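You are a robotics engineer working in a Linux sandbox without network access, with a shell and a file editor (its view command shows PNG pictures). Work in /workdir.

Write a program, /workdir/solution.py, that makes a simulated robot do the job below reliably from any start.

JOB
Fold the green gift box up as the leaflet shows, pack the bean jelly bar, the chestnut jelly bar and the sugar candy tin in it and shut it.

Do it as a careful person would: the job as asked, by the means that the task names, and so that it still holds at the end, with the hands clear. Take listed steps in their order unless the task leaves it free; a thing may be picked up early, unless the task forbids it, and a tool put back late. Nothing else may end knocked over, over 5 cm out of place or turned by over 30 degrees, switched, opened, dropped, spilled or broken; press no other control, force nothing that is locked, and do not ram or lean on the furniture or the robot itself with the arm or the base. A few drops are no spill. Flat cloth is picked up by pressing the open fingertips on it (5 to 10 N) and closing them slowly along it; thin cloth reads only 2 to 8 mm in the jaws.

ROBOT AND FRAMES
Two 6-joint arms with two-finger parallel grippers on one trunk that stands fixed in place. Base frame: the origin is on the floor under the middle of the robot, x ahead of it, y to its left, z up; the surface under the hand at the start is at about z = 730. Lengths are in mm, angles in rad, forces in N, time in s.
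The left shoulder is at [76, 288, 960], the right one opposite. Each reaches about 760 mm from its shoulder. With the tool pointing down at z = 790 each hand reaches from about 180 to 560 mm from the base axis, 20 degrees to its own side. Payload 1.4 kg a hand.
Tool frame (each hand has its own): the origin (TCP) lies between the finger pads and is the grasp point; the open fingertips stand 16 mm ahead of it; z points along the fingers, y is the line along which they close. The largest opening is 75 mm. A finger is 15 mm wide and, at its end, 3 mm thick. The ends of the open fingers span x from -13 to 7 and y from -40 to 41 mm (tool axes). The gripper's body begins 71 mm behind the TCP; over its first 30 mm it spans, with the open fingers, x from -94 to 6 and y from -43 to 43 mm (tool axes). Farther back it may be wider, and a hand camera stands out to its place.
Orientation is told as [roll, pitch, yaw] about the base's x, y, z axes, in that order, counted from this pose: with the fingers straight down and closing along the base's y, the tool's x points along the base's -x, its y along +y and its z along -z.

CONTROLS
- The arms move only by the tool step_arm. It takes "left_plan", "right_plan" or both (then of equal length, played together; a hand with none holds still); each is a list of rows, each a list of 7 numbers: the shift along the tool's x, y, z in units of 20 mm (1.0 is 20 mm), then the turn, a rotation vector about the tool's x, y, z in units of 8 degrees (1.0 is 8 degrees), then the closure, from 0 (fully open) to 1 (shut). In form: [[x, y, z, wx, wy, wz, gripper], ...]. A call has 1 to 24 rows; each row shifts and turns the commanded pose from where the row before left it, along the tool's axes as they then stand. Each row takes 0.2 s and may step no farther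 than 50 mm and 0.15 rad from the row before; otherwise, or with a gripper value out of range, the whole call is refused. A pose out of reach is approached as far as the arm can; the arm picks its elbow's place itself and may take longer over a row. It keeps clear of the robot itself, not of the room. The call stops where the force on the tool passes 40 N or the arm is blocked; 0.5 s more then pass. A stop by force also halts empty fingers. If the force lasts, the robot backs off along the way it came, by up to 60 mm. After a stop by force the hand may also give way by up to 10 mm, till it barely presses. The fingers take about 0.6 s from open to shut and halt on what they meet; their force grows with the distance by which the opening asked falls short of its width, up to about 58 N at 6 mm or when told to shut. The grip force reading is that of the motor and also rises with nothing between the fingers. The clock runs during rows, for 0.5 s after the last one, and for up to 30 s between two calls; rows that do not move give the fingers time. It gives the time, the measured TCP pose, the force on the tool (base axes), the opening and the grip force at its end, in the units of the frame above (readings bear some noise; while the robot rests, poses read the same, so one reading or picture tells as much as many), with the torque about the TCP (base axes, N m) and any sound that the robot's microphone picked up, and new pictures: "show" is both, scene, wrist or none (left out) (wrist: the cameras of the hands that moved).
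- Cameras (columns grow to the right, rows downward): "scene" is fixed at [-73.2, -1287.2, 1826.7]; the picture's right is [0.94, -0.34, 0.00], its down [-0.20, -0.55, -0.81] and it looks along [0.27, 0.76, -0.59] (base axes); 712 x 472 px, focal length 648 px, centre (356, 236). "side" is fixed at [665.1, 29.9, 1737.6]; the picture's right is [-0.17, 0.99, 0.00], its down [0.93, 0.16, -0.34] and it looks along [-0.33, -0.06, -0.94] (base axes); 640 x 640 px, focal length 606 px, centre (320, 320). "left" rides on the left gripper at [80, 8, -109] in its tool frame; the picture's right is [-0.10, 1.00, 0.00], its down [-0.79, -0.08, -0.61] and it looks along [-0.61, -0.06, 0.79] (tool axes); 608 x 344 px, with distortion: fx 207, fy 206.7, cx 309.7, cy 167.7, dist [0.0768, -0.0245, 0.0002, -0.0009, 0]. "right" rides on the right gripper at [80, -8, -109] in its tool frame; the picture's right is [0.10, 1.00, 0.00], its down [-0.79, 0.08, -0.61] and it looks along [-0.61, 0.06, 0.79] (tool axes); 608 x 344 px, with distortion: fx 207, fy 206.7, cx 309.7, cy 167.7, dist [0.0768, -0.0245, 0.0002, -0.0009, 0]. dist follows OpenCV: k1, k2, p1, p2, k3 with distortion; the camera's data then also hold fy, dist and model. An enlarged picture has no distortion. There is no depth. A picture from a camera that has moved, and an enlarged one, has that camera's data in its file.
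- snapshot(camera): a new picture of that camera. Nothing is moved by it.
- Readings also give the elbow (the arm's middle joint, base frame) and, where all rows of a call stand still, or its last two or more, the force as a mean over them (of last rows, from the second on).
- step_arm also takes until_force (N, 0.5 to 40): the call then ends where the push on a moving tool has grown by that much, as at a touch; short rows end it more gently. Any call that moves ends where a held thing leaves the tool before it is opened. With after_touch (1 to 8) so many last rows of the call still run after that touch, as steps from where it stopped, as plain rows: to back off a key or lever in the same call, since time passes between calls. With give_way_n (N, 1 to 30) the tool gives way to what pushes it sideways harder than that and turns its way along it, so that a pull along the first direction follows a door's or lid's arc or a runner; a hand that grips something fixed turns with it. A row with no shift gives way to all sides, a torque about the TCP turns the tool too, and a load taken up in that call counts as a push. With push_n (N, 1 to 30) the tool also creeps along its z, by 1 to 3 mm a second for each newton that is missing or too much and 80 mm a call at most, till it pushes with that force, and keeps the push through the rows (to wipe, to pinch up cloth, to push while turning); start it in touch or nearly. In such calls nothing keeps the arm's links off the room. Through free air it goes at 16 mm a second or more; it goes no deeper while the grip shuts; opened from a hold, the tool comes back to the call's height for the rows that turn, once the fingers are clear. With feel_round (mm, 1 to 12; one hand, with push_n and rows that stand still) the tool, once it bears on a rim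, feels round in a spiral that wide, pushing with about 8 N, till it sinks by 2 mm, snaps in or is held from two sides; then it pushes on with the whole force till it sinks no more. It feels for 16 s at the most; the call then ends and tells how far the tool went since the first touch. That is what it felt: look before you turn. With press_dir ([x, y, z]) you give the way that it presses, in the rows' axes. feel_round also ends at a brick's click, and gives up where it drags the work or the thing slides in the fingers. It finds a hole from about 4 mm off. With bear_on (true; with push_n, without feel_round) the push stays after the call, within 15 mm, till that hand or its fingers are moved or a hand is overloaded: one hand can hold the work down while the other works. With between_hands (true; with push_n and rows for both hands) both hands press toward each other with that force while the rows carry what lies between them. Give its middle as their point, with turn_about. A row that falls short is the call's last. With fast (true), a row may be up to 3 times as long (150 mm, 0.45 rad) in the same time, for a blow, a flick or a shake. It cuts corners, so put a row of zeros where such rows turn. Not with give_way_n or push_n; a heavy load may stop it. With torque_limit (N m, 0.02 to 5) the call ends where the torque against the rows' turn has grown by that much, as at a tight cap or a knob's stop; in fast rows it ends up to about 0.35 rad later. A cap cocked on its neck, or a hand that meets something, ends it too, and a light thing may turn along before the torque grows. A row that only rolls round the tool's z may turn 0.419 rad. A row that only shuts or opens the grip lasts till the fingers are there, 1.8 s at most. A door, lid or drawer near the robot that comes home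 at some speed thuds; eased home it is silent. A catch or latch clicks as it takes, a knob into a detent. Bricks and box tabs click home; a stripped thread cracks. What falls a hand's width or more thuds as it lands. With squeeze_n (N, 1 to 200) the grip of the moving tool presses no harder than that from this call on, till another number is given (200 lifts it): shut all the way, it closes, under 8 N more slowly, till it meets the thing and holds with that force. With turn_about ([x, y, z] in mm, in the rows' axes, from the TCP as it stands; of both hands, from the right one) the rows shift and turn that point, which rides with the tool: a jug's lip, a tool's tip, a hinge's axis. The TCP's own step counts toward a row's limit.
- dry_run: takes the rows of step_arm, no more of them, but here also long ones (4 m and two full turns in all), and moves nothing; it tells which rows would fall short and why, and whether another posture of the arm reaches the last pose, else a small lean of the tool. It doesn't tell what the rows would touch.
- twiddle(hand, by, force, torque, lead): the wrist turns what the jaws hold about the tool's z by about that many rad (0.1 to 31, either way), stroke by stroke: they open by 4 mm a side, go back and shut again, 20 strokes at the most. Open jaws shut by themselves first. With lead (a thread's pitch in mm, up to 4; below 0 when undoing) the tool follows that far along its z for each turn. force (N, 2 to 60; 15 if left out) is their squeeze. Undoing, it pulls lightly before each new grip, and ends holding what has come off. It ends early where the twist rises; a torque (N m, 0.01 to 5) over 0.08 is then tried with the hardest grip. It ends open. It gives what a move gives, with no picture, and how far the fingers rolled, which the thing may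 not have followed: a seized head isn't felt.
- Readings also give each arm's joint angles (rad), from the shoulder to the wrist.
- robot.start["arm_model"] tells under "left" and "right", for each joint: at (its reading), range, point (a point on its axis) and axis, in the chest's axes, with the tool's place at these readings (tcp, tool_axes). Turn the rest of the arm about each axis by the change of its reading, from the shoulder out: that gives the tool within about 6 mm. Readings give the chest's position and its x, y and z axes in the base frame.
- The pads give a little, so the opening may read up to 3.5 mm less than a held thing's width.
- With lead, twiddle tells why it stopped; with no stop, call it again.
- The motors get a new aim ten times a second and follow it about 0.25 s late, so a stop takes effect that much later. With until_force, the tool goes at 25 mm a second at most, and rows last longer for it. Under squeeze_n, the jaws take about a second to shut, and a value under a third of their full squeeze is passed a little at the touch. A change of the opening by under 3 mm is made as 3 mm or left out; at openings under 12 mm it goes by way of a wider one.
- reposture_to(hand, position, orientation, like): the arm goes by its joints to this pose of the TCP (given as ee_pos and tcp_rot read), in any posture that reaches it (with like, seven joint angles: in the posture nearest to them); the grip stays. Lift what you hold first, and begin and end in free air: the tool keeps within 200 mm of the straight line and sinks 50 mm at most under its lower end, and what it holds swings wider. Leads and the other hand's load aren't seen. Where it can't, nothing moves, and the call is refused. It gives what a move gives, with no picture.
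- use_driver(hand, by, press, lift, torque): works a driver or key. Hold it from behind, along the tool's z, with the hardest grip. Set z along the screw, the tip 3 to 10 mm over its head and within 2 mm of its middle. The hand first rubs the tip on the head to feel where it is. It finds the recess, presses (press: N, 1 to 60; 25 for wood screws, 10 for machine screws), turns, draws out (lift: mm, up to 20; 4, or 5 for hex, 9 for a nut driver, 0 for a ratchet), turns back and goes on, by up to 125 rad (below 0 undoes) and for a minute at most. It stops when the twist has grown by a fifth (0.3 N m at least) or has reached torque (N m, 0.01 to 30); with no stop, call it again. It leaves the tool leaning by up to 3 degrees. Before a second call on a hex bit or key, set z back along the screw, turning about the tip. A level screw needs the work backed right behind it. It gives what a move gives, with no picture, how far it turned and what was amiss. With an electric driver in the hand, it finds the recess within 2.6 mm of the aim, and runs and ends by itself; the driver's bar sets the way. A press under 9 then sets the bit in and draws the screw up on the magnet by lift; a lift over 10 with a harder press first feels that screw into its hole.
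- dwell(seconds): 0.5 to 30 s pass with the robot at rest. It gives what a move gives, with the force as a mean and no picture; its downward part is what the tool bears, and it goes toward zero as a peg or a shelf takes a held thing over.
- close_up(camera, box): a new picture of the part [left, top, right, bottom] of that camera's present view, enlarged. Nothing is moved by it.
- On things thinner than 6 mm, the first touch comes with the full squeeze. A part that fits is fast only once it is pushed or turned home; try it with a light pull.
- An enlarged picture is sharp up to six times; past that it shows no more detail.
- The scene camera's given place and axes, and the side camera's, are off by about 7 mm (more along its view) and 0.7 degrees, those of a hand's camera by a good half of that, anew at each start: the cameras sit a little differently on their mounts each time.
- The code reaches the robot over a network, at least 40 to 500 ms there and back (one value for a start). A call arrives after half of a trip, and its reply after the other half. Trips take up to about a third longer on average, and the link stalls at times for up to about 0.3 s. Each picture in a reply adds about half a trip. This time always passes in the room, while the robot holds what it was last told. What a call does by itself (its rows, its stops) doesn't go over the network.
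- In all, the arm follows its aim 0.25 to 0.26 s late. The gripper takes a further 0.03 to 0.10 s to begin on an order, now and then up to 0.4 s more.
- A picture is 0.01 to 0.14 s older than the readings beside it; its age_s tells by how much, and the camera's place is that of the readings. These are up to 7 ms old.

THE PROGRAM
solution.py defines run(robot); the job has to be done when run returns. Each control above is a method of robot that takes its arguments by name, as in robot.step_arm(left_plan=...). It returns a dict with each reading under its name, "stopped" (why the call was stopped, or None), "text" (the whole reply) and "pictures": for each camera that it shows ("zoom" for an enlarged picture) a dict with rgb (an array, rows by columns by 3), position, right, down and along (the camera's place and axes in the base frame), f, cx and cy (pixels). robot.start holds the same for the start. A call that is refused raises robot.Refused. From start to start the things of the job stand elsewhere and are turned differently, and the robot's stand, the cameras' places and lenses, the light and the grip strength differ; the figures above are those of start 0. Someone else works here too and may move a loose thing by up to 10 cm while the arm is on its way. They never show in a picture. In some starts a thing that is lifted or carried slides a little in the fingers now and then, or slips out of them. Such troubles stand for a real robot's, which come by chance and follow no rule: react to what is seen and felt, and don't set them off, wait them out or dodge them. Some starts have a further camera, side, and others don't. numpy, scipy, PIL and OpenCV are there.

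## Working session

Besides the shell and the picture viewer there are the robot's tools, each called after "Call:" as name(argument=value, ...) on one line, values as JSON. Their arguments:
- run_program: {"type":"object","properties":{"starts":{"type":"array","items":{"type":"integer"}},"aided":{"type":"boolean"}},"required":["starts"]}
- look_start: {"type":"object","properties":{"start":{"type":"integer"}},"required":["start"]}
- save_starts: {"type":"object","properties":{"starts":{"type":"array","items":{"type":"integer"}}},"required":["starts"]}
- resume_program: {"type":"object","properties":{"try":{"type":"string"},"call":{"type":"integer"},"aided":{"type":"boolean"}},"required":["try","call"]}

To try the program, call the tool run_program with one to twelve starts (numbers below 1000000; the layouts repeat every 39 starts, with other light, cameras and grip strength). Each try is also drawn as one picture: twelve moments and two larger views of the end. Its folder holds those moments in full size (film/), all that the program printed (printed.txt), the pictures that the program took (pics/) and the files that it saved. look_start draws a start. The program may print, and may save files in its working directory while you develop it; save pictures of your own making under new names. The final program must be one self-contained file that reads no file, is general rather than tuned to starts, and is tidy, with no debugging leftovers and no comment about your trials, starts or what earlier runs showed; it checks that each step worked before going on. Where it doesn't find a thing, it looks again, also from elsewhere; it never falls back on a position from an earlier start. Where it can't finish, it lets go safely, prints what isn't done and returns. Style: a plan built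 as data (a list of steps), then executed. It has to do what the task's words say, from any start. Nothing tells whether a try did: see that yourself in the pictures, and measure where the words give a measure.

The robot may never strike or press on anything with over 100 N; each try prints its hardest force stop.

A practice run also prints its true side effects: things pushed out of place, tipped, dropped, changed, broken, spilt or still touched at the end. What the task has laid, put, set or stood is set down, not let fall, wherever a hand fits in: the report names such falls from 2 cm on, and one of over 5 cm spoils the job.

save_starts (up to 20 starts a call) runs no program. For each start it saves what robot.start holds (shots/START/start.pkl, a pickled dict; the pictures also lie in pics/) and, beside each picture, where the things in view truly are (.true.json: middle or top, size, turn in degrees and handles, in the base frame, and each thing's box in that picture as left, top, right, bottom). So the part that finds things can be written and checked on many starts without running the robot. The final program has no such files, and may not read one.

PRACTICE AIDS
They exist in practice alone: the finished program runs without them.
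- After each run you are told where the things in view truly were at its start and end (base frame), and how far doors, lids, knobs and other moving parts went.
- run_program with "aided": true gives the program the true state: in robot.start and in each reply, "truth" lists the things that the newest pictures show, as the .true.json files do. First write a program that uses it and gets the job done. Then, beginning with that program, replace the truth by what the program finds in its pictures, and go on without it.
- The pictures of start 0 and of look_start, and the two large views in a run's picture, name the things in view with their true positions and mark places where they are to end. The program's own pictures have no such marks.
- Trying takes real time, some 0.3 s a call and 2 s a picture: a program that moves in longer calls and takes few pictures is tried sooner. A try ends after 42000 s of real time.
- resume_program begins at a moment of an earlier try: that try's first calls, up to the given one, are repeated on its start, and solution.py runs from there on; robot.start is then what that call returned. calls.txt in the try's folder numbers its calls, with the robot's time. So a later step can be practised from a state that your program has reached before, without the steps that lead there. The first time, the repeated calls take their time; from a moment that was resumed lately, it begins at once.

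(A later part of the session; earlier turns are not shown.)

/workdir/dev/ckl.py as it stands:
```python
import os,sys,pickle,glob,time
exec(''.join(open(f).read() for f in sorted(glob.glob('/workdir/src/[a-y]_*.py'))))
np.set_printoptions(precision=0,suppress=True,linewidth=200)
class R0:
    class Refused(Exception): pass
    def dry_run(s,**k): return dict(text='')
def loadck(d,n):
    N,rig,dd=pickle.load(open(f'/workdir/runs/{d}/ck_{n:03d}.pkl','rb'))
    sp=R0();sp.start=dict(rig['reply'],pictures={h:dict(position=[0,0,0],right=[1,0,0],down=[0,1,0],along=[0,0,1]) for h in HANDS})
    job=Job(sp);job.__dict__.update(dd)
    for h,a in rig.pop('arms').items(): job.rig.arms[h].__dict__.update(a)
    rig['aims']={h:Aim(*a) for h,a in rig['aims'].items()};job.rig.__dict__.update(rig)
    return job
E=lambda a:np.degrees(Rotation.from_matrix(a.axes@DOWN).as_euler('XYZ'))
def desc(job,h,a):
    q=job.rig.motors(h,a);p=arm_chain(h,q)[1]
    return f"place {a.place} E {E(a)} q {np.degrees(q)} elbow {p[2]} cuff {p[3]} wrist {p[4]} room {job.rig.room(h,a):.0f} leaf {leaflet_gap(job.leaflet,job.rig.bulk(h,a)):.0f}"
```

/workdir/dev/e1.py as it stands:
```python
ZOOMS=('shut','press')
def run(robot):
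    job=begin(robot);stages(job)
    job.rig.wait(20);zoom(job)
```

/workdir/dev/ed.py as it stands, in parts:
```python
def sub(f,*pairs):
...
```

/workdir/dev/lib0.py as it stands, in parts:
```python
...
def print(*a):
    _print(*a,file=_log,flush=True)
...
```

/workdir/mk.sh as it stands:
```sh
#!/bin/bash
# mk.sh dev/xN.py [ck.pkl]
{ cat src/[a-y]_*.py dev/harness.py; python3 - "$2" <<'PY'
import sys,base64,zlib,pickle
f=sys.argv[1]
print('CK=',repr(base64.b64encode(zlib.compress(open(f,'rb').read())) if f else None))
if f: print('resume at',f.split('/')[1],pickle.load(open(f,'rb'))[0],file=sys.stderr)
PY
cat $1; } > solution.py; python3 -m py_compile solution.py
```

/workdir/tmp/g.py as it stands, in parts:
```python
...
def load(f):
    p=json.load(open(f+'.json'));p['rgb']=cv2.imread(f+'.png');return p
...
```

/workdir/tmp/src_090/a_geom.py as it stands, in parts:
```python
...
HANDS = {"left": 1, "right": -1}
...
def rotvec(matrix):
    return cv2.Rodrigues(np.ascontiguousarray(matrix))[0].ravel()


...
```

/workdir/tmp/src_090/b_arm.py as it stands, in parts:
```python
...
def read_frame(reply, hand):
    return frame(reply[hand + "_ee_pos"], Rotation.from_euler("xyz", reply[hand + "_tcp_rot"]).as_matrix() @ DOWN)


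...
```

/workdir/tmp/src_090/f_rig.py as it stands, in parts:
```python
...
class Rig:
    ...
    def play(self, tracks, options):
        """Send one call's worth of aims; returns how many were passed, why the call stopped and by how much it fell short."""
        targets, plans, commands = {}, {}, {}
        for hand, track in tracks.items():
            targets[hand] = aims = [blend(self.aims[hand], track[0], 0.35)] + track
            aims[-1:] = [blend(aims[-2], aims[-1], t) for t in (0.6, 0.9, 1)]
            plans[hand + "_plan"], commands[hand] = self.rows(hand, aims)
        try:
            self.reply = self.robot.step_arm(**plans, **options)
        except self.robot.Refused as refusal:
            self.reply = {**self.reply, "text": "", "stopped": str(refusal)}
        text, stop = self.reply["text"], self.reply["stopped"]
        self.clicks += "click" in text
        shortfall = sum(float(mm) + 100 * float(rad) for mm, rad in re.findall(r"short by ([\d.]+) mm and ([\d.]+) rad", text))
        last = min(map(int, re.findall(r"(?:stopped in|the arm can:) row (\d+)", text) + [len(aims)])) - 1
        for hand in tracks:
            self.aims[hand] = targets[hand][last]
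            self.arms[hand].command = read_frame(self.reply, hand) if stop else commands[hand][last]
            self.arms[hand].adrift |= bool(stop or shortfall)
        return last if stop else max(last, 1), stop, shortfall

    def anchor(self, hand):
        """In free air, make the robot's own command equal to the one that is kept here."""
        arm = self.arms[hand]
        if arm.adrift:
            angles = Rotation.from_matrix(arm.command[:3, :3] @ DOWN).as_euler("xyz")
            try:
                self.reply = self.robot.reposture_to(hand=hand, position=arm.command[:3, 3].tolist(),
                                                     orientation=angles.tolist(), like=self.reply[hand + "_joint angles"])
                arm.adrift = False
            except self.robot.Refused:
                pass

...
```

```bash
cd /workdir; sed -n '/^> fold the right lid wing/,$p' runs/091_start94/log.txt | cut -c1-200 | head -34
```

```text
> fold the right lid wing @314 t950
      . 316 l at [ 159. -123.   30.] aim [ 156. -121.   14.] f[0. 0. 0.] F[-1. -1.  1.] g64 | r at [196.  15.  17.] aim [194.  15.  17.] f[0. 0. 0.] F[ 3. -3.  2.] g0
      . 317 r at [196.  16.  -0.] aim [194.  15.   3.] f[  0.  -0. -18.] F[-1. -1. 18.] g0
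      . 318 l at [ 153. -124.   13.] aim [ 156. -115.    4.] f[ 0. -0. -2.] F[-2. -3.  1.] g64 | r at [196.  16.  -0.] aim [194.  15.   3.] f[  0.  -0. -18.] F[-0. -1. 18.] g0
      . 319 l at [170. -72.  45.] aim [ 156. -105.   13.] f[-0.  4.  1.] F[-0.  1. -1.] g64 | r at [195.  14.  -0.] aim [194.  15.   3.] f[  0.  -2. -18.] F[ 1. -0. 17.] g0
      . 320 l at [ 160. -120.   63.] aim [ 156. -118.   48.] f[0. 0. 0.] F[ 0.  0. -0.] g64 | r at [196.  16.  -0.] aim [194.  15.   3.] f[  0.  -0. -18.] F[-0. -2. 17.] g0
      . 321 r at [195.  15.  14.] aim [194.  15.  17.] f[0. 0. 0.] F[ 0. -0. -0.] g0
  look 324 593/106 [418.  86.] -106 d[-11.   2.]0 t0 FW89 WT90(80) IW90(99) LS90 LFE90 LBE94 LW90(87) RS90 RFE90 RBE95 RW15
> fold the right lid wing @324 t981
      . 326 l at [ 159. -122.   30.] aim [ 156. -120.   14.] f[0. 0. 0.] F[ 1. -1.  0.] g64 | r at [195.  15.  16.] aim [194.  15.  17.] f[0. 0. 0.] F[ 0. -2.  1.] g0
      . 327 r at [198.  17.  -1.] aim [194.  15.   3.] f[  0.   0. -18.] F[-1.  1. 19.] g0
      . 328 l at [ 153. -123.   13.] aim [ 156. -114.    4.] f[ 0.  0. -2.] F[-2. -3.  1.] g64 | r at [198.  17.  -1.] aim [194.  15.   3.] f[  0.   0. -18.] F[-0.  2. 19.] g0
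      . 329 l at [168. -74.  47.] aim [ 156. -104.   15.] f[-0.  3.  1.] F[ 0.  0. -1.] g64 | r at [196.  14.  -1.] aim [194.  15.   3.] f[  0.  -2. -18.] F[ 1.  1. 18.] g0
      . 330 l at [161. -55.  40.] aim [156. -69.  20.] f[ 0.  2. -1.] F[-1. -2.  0.] g64 | r at [197.  15.  -1.] aim [194.  15.   3.] f[  0.  -1. -18.] F[-1.  0. 18.] g0
      . 331 l at [157. -56.  29.] aim [156. -62.  14.] f[ 0.  1. -2.] F[-0. -0.  0.] g64 | r at [197.  16.  -1.] aim [194.  15.   3.] f[  0.  -1. -18.] F[ 1. -0. 17.] g0
      . 332 l at [156. -57.  25.] aim [156. -60.  13.] f[ 0.  1. -3.] F[0. 0. 1.] g64 | r at [197.  16.  -1.] aim [194.  15.   3.] f[  0.  -1. -18.] F[-1.  1. 17.] g0
      . 333 l at [155. -56.  25.] aim [156. -60.  12.] f[ 0.  2. -3.] F[-0. -0.  1.] g64 | r at [196.  15.  -1.] aim [194.  15.   3.] f[  0.  -1. -18.] F[ 0.  3. 17.] g0
      . 334 l at [154. -56.  22.] aim [156. -60.  12.] f[ 0.  2. -4.] F[-2. -1.  1.] g64 | r at [197.  15.  -1.] aim [194.  15.   3.] f[  0.  -1. -18.] F[-1. -1. 18.] g0
      . 335 l at [153. -55.  22.] aim [156. -60.  12.] f[ 0.  2. -4.] F[0. 0. 1.] g64 | r at [196.  15.  -1.] aim [194.  15.   3.] f[  0.  -1. -18.] F[-0.  4. 16.] g0
      . 336 l at [153. -54.  22.] aim [156. -60.  12.] f[ 0.  2. -4.] F[-0. -0.  1.] g64 | r at [197.  15.  -1.] aim [194.  15.   3.] f[  0.  -1. -18.] F[ 0.  1. 19.] g0
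      . 337 l at [153. -55.  20.] aim [156. -60.  12.] f[ 0.  2. -5.] F[-0. -1. -0.] g64 | r at [197.  15.  -1.] aim [194.  15.   3.] f[  0.  -1. -18.] F[ 0.  1. 18.] g0
      . 338 l at [151. -54.  20.] aim [156. -60.  12.] f[ 0.  3. -5.] F[-1. -1. -0.] g64 | r at [197.  15.  -1.] aim [194.  15.   3.] f[  0.  -1. -18.] F[ 1. -1. 18.] g0
      . 339 l at [151. -54.  19.] aim [156. -60.  12.] f[ 0.  3. -5.] F[-0. -1.  0.] g64 | r at [197.  15.  -1.] aim [194.  15.   3.] f[  0.  -1. -18.] F[-1.  2. 17.] g0
      . 340 l at [151. -54.  19.] aim [156. -60.  12.] f[ 0.  3. -5.] F[ 0.  1. -0.] g64 | r at [197.  15.  -1.] aim [194.  15.   3.] f[  0.  -2. -18.] F[-1.  1. 18.] g0
      . 342 l at [159. -98.  63.] aim [156. -96.  48.] f[0. 0. 0.] F[-0. -0. -1.] g64 | r at [197.  16.  -1.] aim [194.  15.   3.] f[  0.   0. -18.] F[ 1. -0. 17.] g0
      . 343 r at [195.  17.  16.] aim [194.  15.  17.] f[0. 0. 0.] F[ 1.  0. -0.] g0
  look 346 585/112 [417.  86.] -106 d[-12.   2.]0 t0 FW89 WT90(80) IW90(99) LS90 LFE90 LBE94 LW90(87) RS90 RFE90 RBE95 RW15
> fold the right lid wing @346 t1046
      . 348 l at [ 158. -123.   29.] aim [ 156. -120.   14.] f[0. 0. 0.] F[-1. -1.  1.] g64 | r at [195.  15.  18.] aim [194.  15.  17.] f[0. 0. 0.] F[ 2. -3.  2.] g0
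      . 349 r at [198.  16.  -1.] aim [194.  15.   3.] f[  0.   0. -18.] F[-0.  1. 20.] g0
      . 350 l at [ 153. -123.   12.] aim [ 156. -114.    4.] f[ 0.  0. -2.] F[-0.  0.  1.] g64 | r at [198.  16.  -1.] aim [194.  15.   3.] f[  0.   0. -18.] F[-1.  1. 18.] g0
      . 351 l at [169. -73.  46.] aim [ 156. -104.   15.] f[-0.  3.  1.] F[ 1. -0. -0.] g64 | r at [198.  14.  -1.] aim [194.  15.   3.] f[  0.  -2. -18.] F[-0.  0. 18.] g0
      . 352 l at [160. -56.  40.] aim [156. -69.  20.] f[ 0.  2. -1.] F[-0. -0. -0.] g64 | r at [198.  15.  -1.] aim [194.  15.   3.] f[  0.  -1. -18.] F[-1.  0. 18.] g0
      . 353 l at [157. -56.  29.] aim [156. -62.  15.] f[ 0.  1. -2.] F[-1. -1.  0.] g64 | r at [198.  15.  -1.] aim [194.  15.   3.] f[  0.  -1. -18.] F[ 0. -0. 16.] g0
```

```bash
cd /workdir; sed -n '/^> lay the box within reach @26/,/^> fold the right lid wing/p' runs/091_start94/log.txt | cut -c1-190 | head -42;  grep "^>" runs/091_start94/log.txt | tail -14 | head -9
```

```text
> fold the left back ear @204 t586
> fold the right back ear @215 t624
> loosen the front wall @226 t662
> fold the left side @240 t702
> roll the front wall in @250 t733
> lay the box within reach @276 t826
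> loosen the left lid wing @287 t863
> fold the left lid wing @297 t898
> fold the right lid wing @314 t950
```

```bash
cd /workdir; sed -n '/^> lay the box within reach @276/,/^> fold the right lid wing/p' runs/091_start94/log.txt | cut -c1-190 | head -42; cat > dev/t1.py <<'EOF'
exec(open('dev/ckl.py').read())
np.set_printoptions(precision=1)
for n in (250,276,287,297,314,324,346):
    job=loadck('091_start94',n)
    for h in HANDS:
        a=job.rig.arms[h];r=read_frame(job.rig.reply,h);print(n,h,(r[:3,3]-a.command[:3,3]),np.degrees(rotvec(r[:3,:3]@a.command[:3,:3].T)),a.adrift,end=' | ')
    print()
EOF
python3 dev/t1.py
```

```text
> lay the box within reach @276 t826
      . 279 l at [-20. -86.  72.] aim [-20. -82.  55.] f[0. 0. 0.] F[1. 1. 0.] g45
      . 280 l at [-19. -85.  35.] aim [-20. -82.  20.] f[0. 0. 0.] F[-0. -1.  1.] g2
      . 282 l at [-184.    5.   34.] aim [-185.    7.   20.] f[0. 0. 0.] F[ 2.  1. -1.] g2
      . 284 l at [-183.    6.   74.] aim [-185.    7.   60.] f[0. 0. 0.] F[ 2.  3. -1.] g30
  look 287 561/150 [416.  91.] -103 d[-11.   3.]1 t0 FW90 WT90(80) IW90(99) LS90 LFE90 LBE93 RS90 RFE90 RBE94 RW14
> loosen the left lid wing @287 t863
      . 289 l at [ 159. -119.   28.] aim [ 156. -116.   12.] f[0. 0. 0.] F[-1. -1.  0.] g64 | r at [184.  96.  17.] aim [182.  97.  17.] f[0. 0. 0.] F[ 0. -1. -1.] g0
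      . 290 r at [187.  96.  -2.] aim [182.  97.   3.] f[  0.   0. -14.] F[ 0.  1. 15.] g0
      . 291 l at [ 150. -106.   10.] aim [ 156. -110.    0.] f[ 0.  6. -3.] F[-1. -5.  1.] g64 | r at [185.  92.  -2.] aim [182.  97.   3.] f[  0.  -3. -14.] F[ 0.  3. 15.] g0
      . 292 l at [154. -33. 149.] aim [156. -49. 140.] f[ 0.  5. -4.] F[-2. -5.  2.] g64 | r at [185.  93.  -2.] aim [182.  97.   3.] f[  0.  -3. -14.] F[ 0.  3. 14.] g0
      . 293 l at [ 158. -125.   73.] aim [ 156. -122.   57.] f[0. 0. 0.] F[-1.  2. -1.] g64 | r at [185.  95.  -2.] aim [182.  97.   3.] f[  0.   0. -14.] F[-0.  0. 13.] g0
      . 294 r at [183.  96.  16.] aim [182.  97.  17.] f[0. 0. 0.] F[-1.  0. -1.] g0
  look 297 632/100 [415.  90.] -103 d[-11.   2.]0 t0 FW89 WT90(80) IW90(99) LS90 LFE90 LBE94 LW16 RS89 RFE90 RBE95 RW12(15)
> fold the left lid wing @297 t898
      . 299 r at [171. 120.  15.] aim [170. 120.  14.] f[0. 0. 0.] F[1. 1. 0.] g64 | l at [128. -33.  33.] aim [125. -30.  17.] f[0. 0. 0.] F[-0. -0.  1.] g0
      . 300 l at [116. -51.  -0.] aim [125. -30.   3.] f[ -0.  -0. -15.] F[ 1. -0. 12.] g0
      . 301 r at [174. 112.   0.] aim [170. 114.   4.] f[-0. -0. -2.] F[ 4. -5.  2.] g64 | l at [117. -51.  -0.] aim [125. -30.   3.] f[ -0.  -0. -15.] F[ 1.  1. 11.] g0
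      . 302 r at [173. 100.  11.] aim [170. 103.  12.] f[ 0. -3.  1.] F[-0.  4. -1.] g64 | l at [115. -49.   1.] aim [125. -30.   3.] f[ -0.   2. -15.] F[ 1. -2. 11.] g0
      . 303 r at [174.  95.  17.] aim [170.  93.  19.] f[ 0. -3.  1.] F[ 0.  4. -2.] g64 | l at [116. -49.   1.] aim [125. -30.   3.] f[ -0.   2. -15.] F[ 1.  1. 10.] g0
      . 304 r at [174.  79.  23.] aim [170.  84.  21.] f[ 0. -5.  1.] F[ 2.  2. -0.] g64 | l at [115. -49.   1.] aim [125. -30.   3.] f[ -0.   3. -15.] F[ 0. -2. 10.] g0
      . 305 r at [174.  75.  20.] aim [170.  72.  21.] f[-0. -4. -1.] F[0. 6. 3.] g64 | l at [115. -49.   1.] aim [125. -30.   3.] f[ -0.   2. -15.] F[ 1. -1. 12.] g0
      . 306 r at [176.  66.  20.] aim [170.  68.  20.] f[-0. -5. -1.] F[2. 3. 2.] g64 | l at [115. -49.   1.] aim [125. -30.   3.] f[ -0.   3. -15.] F[ 1. -1. 11.] g0
      . 307 r at [175.  68.  15.] aim [170.  62.  15.] f[-0. -3. -4.] F[2. 3. 4.] g64 | l at [116. -51.   1.] aim [125. -30.   3.] f[ -0.   2. -15.] F[ 1. -0.  9.] g0
      . 308 r at [176.  57.  12.] aim [170.  61.  14.] f[-0. -6. -3.] F[1. 5. 2.] g64 | l at [115. -50.   1.] aim [125. -30.   3.] f[ -0.   3. -15.] F[ 1. -1.  9.] g0
      . 310 r at [172.  97.  46.] aim [170.  96.  48.] f[0. 0. 0.] F[-1.  0. -0.] g64 | l at [117. -53.  -0.] aim [125. -30.   3.] f[ -0.  -0. -15.] F[-0.  0. 13.] g0
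      . 311 l at [129. -31.  34.] aim [125. -30.  17.] f[0. 0. 0.] F[ 0.  1. -2.] g0
  look 314 618/96 [418.  86.] -106 d[-11.   2.]0 t0 FW89 WT90(80) IW90(99) LS90 LFE90 LBE93 LW89 RS90 RFE90 RBE95 RW11(15)
> fold the right lid wing @314 t950
250 left [-2.4  1.6 -0.8] [ 0.4  0.2 -0.2] False | 250 right [ 2.  -1.1 -0.9] [-0.  -0.2  0.2] False | 
276 left [-1.5 -1.3 12.2] [-0.5 -0.1  0.1] False | 276 right [-1.3  1.4  0.7] [ 0.3 -0.2 -0.2] False | 
287 left [-1.3 -2.2 14.6] [-1.  -0.4 -0.7] False | 287 right [-0.5 -1.7  1.1] [ 0.5 -0.2 -0. ] False | 
297 left [-2.3 -2.  13.6] [-0.8  0.3 -0.7] False | 297 right [-0.2 -0.2 -1.3] [ 0.3 -0.2  0.1] False | 
314 left [-3.4 -2.2 13.7] [-0.9  0.3 -0.3] False | 314 right [-0.8 -0.8 -2.1] [0.  0.1 0.3] False | 
324 left [-3.5 -2.6 13.1] [-1.  -0.1 -0.8] False | 324 right [ 0.2 -0.6 -2.7] [-0.3  0.1  0.3] False | 
346 left [-2.5 -1.6 13. ] [-0.9  0.1 -0.5] False | 346 right [ 0.4 -2.5 -0.9] [0.2 0.1 0.1] False | 
```

```bash
cd /workdir; sed -n '/^> roll the front wall in @250/,/^> lay the box/p' runs/091_start94/log.txt | cut -c1-200; cat > dev/t1.py <<'EOF'
exec(open('dev/ckl.py').read())
np.set_printoptions(precision=1)
allv=[]
for d in sorted(glob.glob('runs/08[78]*')+glob.glob('runs/091*')):
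    out=[]
    for f in sorted(glob.glob(d+'/ck_*.pkl'))[1:]:
        N,rig,dd=pickle.load(open(f,'rb'))
        for h in HANDS:
            a=rig['arms'][h];r=read_frame(rig['reply'],h);e=np.linalg.norm(r[:3,3]-a['command'][:3,3]);allv.append(e)
            if e>6: out.append(f'{N}{h[0]}:{e:.0f}')
    print(d[5:],' '.join(out))
print(np.percentile(allv,[50,90,95,99]))
EOF
python3 dev/t1.py
```

```text
> roll the front wall in @250 t733
      . 252 l at [-159.   -3.    2.] aim [-156.   -0.    4.] f[0. 0. 0.] F[ 1. -1. -1.] g0 | r at [45. -1. 16.] aim [45. -0. 17.] f[0. 0. 0.] F[-1.  0.  1.] g0
      . 253 r at [47. -5. -1.] aim [45. -0.  3.] f[ -0.   0. -16.] F[ 0. -0. 19.] g0
      . 255 l at [-28.  -2.  39.] aim [-26.  -0.  46.] f[-0.  0. -7.] F[2. 2. 4.] g41 | r at [46. -6. -1.] aim [45. -0.  3.] f[ -0.   0. -16.] F[ 0. -1. 18.] g0
      . 256 l at [-53.  -3.  67.] aim [-49.  -0.  69.] f[0. 0. 0.] F[3. 3. 0.] g28 | r at [47. -5. -1.] aim [45. -0.  3.] f[ -0.   0. -16.] F[-1.  0. 19.] g0
      . 257 l at [-37.  -3.  22.] aim [-37.  -0.   9.] f[-0.  0. -2.] F[-2. -2.  6.] g24 | r at [46. -5. -1.] aim [45. -0.  3.] f[ -0.   0. -16.] F[ 1. -1. 19.] g0
   !! 258 stopped in row 1 (left hand): the held thing left the tool; the commanded pose is now the measured one
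      . 259 r at [47. -5. 12.] aim [45. -0. 17.] f[0. 0. 0.] F[ 0. -0. -0.] g0
      . 262 l at [-36.  -2.  26.] aim [-40.  -0.   9.] f[0. 0. 0.] F[-2.  0. -0.] g27
      . 263 l at [-49.  42.  31.] aim [-53.  45.  14.] f[0. 0. 0.] F[1. 1. 0.] g9
      . 265 r at [-57. -63.  59.] aim [-56. -62.  58.] f[0. 0. 0.] F[1. 0. 2.] g0
      . 266 l at [-49.  42.  31.] aim [-53.  45.  14.] f[0. 0. 0.] F[ 2.  1. -0.] g9
      . 267 r at [-55. -68.  42.] aim [-56. -62.  46.] f[ -0.   0. -17.] F[-0. -1. 18.] g0
      . 268 l at [-49.  42.  28.] aim [-53.  45.  14.] f[ -0.   0. -10.] F[-0. -2. 11.] g9
   !! 269 heard: click, click
      . 269 l at [-36.  42.  32.] aim [-40.  45.  14.] f[0. 0. 0.] F[-0. -1.  1.] g25
      . 270 l at [-48.  42.  74.] aim [-52.  45.  55.] f[0. 0. 0.] F[0. 0. 0.] g0 | r at [-55. -61.  53.] aim [-54. -62.  52.] f[0. 0. 0.] F[-1.  0. -1.] g0
      . 271 l at [-78.  35.  -1.] aim [-52.  45.  45.] f[ -0.   0. -22.] F[-1. -2.  4.] g0 | r at [-51. -65.  41.] aim [-54. -62.  46.] f[ -0.   0. -17.] F[-1. -0. 17.] g0
      . 273 l at [-49.  42.  75.] aim [-52.  45.  60.] f[0. 0. 0.] F[-0.  0. -1.] g0 | r at [-54. -62.  60.] aim [-54. -62.  60.] f[0. 0. 0.] F[ 0.  0. -1.] g0
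  look 276 560/159 [392. -49.] -72 d[-10.   1.]1 t0 FW92 WT60(80) IW60(99) LS90 LFE85(90) LBE93 RS89 RFE87(90) RBE93 RW16
> lay the box within reach @276 t826
087_start23 
087_start40 369r:7
087_start44 
087_start45 
087_start47 
087_start48 301r:9
087_start51 
087_start53 245l:6 411r:8
088_start39 205r:8
088_start41 107r:15 125l:6
088_start42 
088_start49 215r:7
088_start55 
088_start57 
088_start59 
088_start60 
091_start80 464r:6
091_start87 
091_start94 145l:6 276l:12 287l:15 297l:14 314l:14 324l:14 346l:13 370l:14 394l:13 417l:13 439l:12
091_start99 
[2.2 4.  4.6 7.4]
```

```bash
cd /workdir; grep -h "stopped" runs/0[789]*/log.txt | sed 's/[0-9]\+/N/g' | sort | uniq -c | sort -rn | cut -c1-220 | head; cat > tmp/ed1.py <<'EOF'
exec(open('dev/ed.py').read())
sub('f','''        for hand in tracks:
            self.aims[hand] = targets[hand][last]
            self.arms[hand].command = read_frame(self.reply, hand) if stop else commands[hand][last]
            self.arms[hand].adrift |= bool(stop or shortfall)
''','''        for hand, arm in self.arms.items():
            if hand in tracks:
                self.aims[hand], arm.command = targets[hand][last], commands[hand][last]
            if stop and (hand in tracks or f"{hand} hand" in stop):
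                arm.command = read_frame(self.reply, hand)
            arm.adrift |= bool(stop or shortfall and hand in tracks)
''',
'''        if arm.adrift:
''','''        if arm.adrift or np.linalg.norm((read_frame(self.reply, hand) - arm.command)[:3, 3]) > 6:
''')
EOF
python3 tmp/ed1.py; grep -n "def anchor" -A 14 src/f_rig.py; sed -n '/^> set the sugar candy tin aside @37/,/^> lay/p' runs/091_start94/log.txt | cut -c1-160 | head -50
```

```text
     44    !! N stopped in row N (right hand): the held thing left the tool; the commanded pose is now the measured one
     40    !! N stopped in row N (left hand): the held thing left the tool; the commanded pose is now the measured one
      6    !! N stopped in row N (left hand): the force on the tool passed its limit at N N (the readings are from after the stop); the commanded pose is now the measured one
      5    HALT N stopped in row N (left hand): the arm was blocked (hand on something outside); the commanded pose is now the measured one
      5    !! N stopped in row N (left hand): the arm was blocked (hand on something outside); the commanded pose is now the measured one
      4    HALT N stopped in row N (right hand): the arm was blocked (hand on something outside); the commanded pose is now the measured one
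      4    HALT N stopped in row N (left hand): the arm was blocked (arm near the other arm); the commanded pose is now the measured one
      4    !! N stopped in row N (right hand): the force on the tool passed its limit at N N (the readings are from after the stop); the commanded pose is now the measured one
      4    !! N stopped in row N (right hand): the arm was blocked (hand on something outside); the commanded pose is now the measured one
      4    !! N stopped in row N (left hand): the arm was blocked (arm near the other arm); the commanded pose is now the measured one
189:    def anchor(self, hand):
190-        """In free air, make the robot's own command equal to the one that is kept here."""
191-        arm = self.arms[hand]
192-        if arm.adrift or np.linalg.norm((read_frame(self.reply, hand) - arm.command)[:3, 3]) > 6:
193-            angles = Rotation.from_matrix(arm.command[:3, :3] @ DOWN).as_euler("xyz")
194-            try:
195-                self.reply = self.robot.reposture_to(hand=hand, position=arm.command[:3, 3].tolist(),
196-                                                     orientation=angles.tolist(), like=self.reply[hand + "_joint angles"])
197-                arm.adrift = False
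198-            except self.robot.Refused:
199-                pass
200-
201-    def wait(self, seconds):
202-        self.reply = self.robot.dwell(seconds=seconds)
203-        self.clicks += "click" in self.reply["text"]
> set the sugar candy tin aside @37 t95
      . 40 r at [ 101. -225.   64.] aim [ 102. -224.   65.] f[0. 0. 0.] F[-2. -1. -0.] g75
  sweet 41 sugar [ 340. -217.] 150 bench [-223. -104.] (array([-10.,   1.]), -46, 0, 739.0)
      . 42 r at [ 101. -224.    4.] aim [ 101. -223.    4.] f[0. 0. 0.] F[-2. -2.  2.] g72
      . 43 r at [ 100. -224.    3.] aim [ 101. -223.    4.] f[0. 0. 0.] F[ 0. -0. -0.] g46
   !! 44 stopped in row 7 (right hand): the held thing left the tool; the commanded pose is now the measured one
   HALT 44 stopped in row 7 (right hand): the held thing left the tool; the commanded pose is now the measured one
      . 45 l at [-48. 241. 193.] aim [-48. 241. 192.] f[0. 0. 0.] F[-1.  0.  0.] g74 | r at [ 106. -155.   69.] aim [ 105. -156.   70.] f[0. 0. 0.] F[ 0. -0. -1
> set the sugar candy tin aside @47 t124
      . 49 r at [ 100. -223.   64.] aim [ 101. -223.   65.] f[0. 0. 0.] F[-1. -0.  0.] g75
  sweet 52 sugar [ 354. -187.] 32 bench [-189. -109.] (array([-10.,   0.]), 17, 0, 739.0)
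      . 54 r at [ 106. -191.   65.] aim [ 106. -190.   65.] f[0. 0. 0.] F[ 0. -1.  1.] g75
  sweet 55 sugar [ 354. -186.] 4 bench [-189. -108.] (array([-10.,   1.]), -11, 0, 739.0)
      . 56 r at [ 105. -191.    4.] aim [ 105. -190.    4.] f[0. 0. 0.] F[-0. -0.  1.] g71
      . 57 r at [ 104. -192.    2.] aim [ 105. -190.    4.] f[0. 0. 0.] F[0. 1. 1.] g46
   !! 58 stopped in row 17 (right hand): the held thing left the tool; the commanded pose is now the measured one
   HALT 58 stopped in row 17 (right hand): the held thing left the tool; the commanded pose is now the measured one
      . 59 l at [-50. 239. 189.] aim [-49. 240. 190.] f[0. 0. 0.] F[ 1. -0.  0.] g74 | r at [107.  -6.  68.] aim [109.  -7.  70.] f[0. 0. 0.] F[-0. -1.  1.] g38
> set the sugar candy tin aside @61 t160
      . 63 r at [ 105. -190.   65.] aim [ 105. -190.   65.] f[0. 0. 0.] F[ 2.  1. -0.] g75
  sweet 66 sugar [406. -26.] 124 bench [ -21. -107.] (array([-11.,   2.]), -65, 0, 742.0)
      . 68 r at [104. -22.  66.] aim [104. -22.  65.] f[0. 0. 0.] F[ 1. -0.  0.] g75
  sweet 69 sugar [407. -26.] 148 bench [ -20. -109.] (array([-10.,   2.]), -41, 0, 742.0)
      . 70 r at [105. -21.   9.] aim [106. -21.   8.] f[0. 0. 0.] F[ 0. -0.  0.] g71
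      . 71 r at [105. -22.   6.] aim [106. -21.   8.] f[0. 0. 0.] F[-0.  0. -0.] g46
      . 72 r at [107.  -7.  18.] aim [106.  -6.  19.] f[0. 0. 0.] F[-1. -2. -0.] g46
      . 73 r at [106.  -8.   4.] aim [106.  -6.   8.] f[ 0.  0. -2.] F[-1. -5.  3.] g46
      . 74 r at [106.  -6.   6.] aim [106.  -6.   8.] f[0. 0. 0.] F[ 1.  1. -1.] g63
      . 75 r at [106.  -6.  79.] aim [106.  -6.  80.] f[0. 0. 0.] F[-1. -3. -0.] g73
  sweet 76 sugar [414. -13.] 137 bench [  -6. -111.] (array([-9.,  3.]), -53, 0, 742.0)
> set the sugar candy tin aside @76 t197
      . 79 l at [104.  -7.  64.] aim [108.  -6.  65.] f[0. 0. 0.] F[-1. -0.  1.] g74
  sweet 80 sugar [413. -17.] 1 bench [  -9. -111.] (array([-10.,  -1.]), -9, 0, 742.0)
      . 81 l at [105. -10.   6.] aim [109. -10.   8.] f[0. 0. 0.] F[-3.  2.  1.] g71
      . 82 l at [105. -10.   3.] aim [109. -10.   8.] f[0. 0. 0.] F[ 2. -1.  0.] g46
      . 84 l at [-133.  329.   35.] aim [-130.  329.   35.] f[0. 0. 0.] F[ 3.  1. -1.] g46
      . 85 l at [-135.  328.    1.] aim [-130.  329.    4.] f[ 0.  0. -2.] F[-0.  2. -0.] g46
      . 86 l at [-135.  328.    3.] aim [-130.  329.    4.] f[0. 0. 0.] F[ 0.  0. -0.] g63
      . 87 l at [-132.  331.   80.] aim [-130.  329.   80.] f[0. 0. 0.] F[-0.  0. -0.] g75
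  sweet 88 sugar [290. 382.] 163 bench [331. 130.] (array([-15.,   3.]), -27, 0, 739.0)
> lay the box within reach @88 t234
```

```bash
cd /workdir; ./mk.sh dev/e1.py; python3 dev/mock.py 0 | tail -12 | cut -c1-200
```

```text
== 0 front 266.0 stations [array([396.,  76.]), array([422.,  92.]), array([422.,  92.])]
fold the left back ear t394 cpu1 {reased: (-30 [ 34 86 14 84 -3 -20] npfloat64(4340))}
roll the front wall in t530 cpu2 {exact: (5 HH)}
t 995
```

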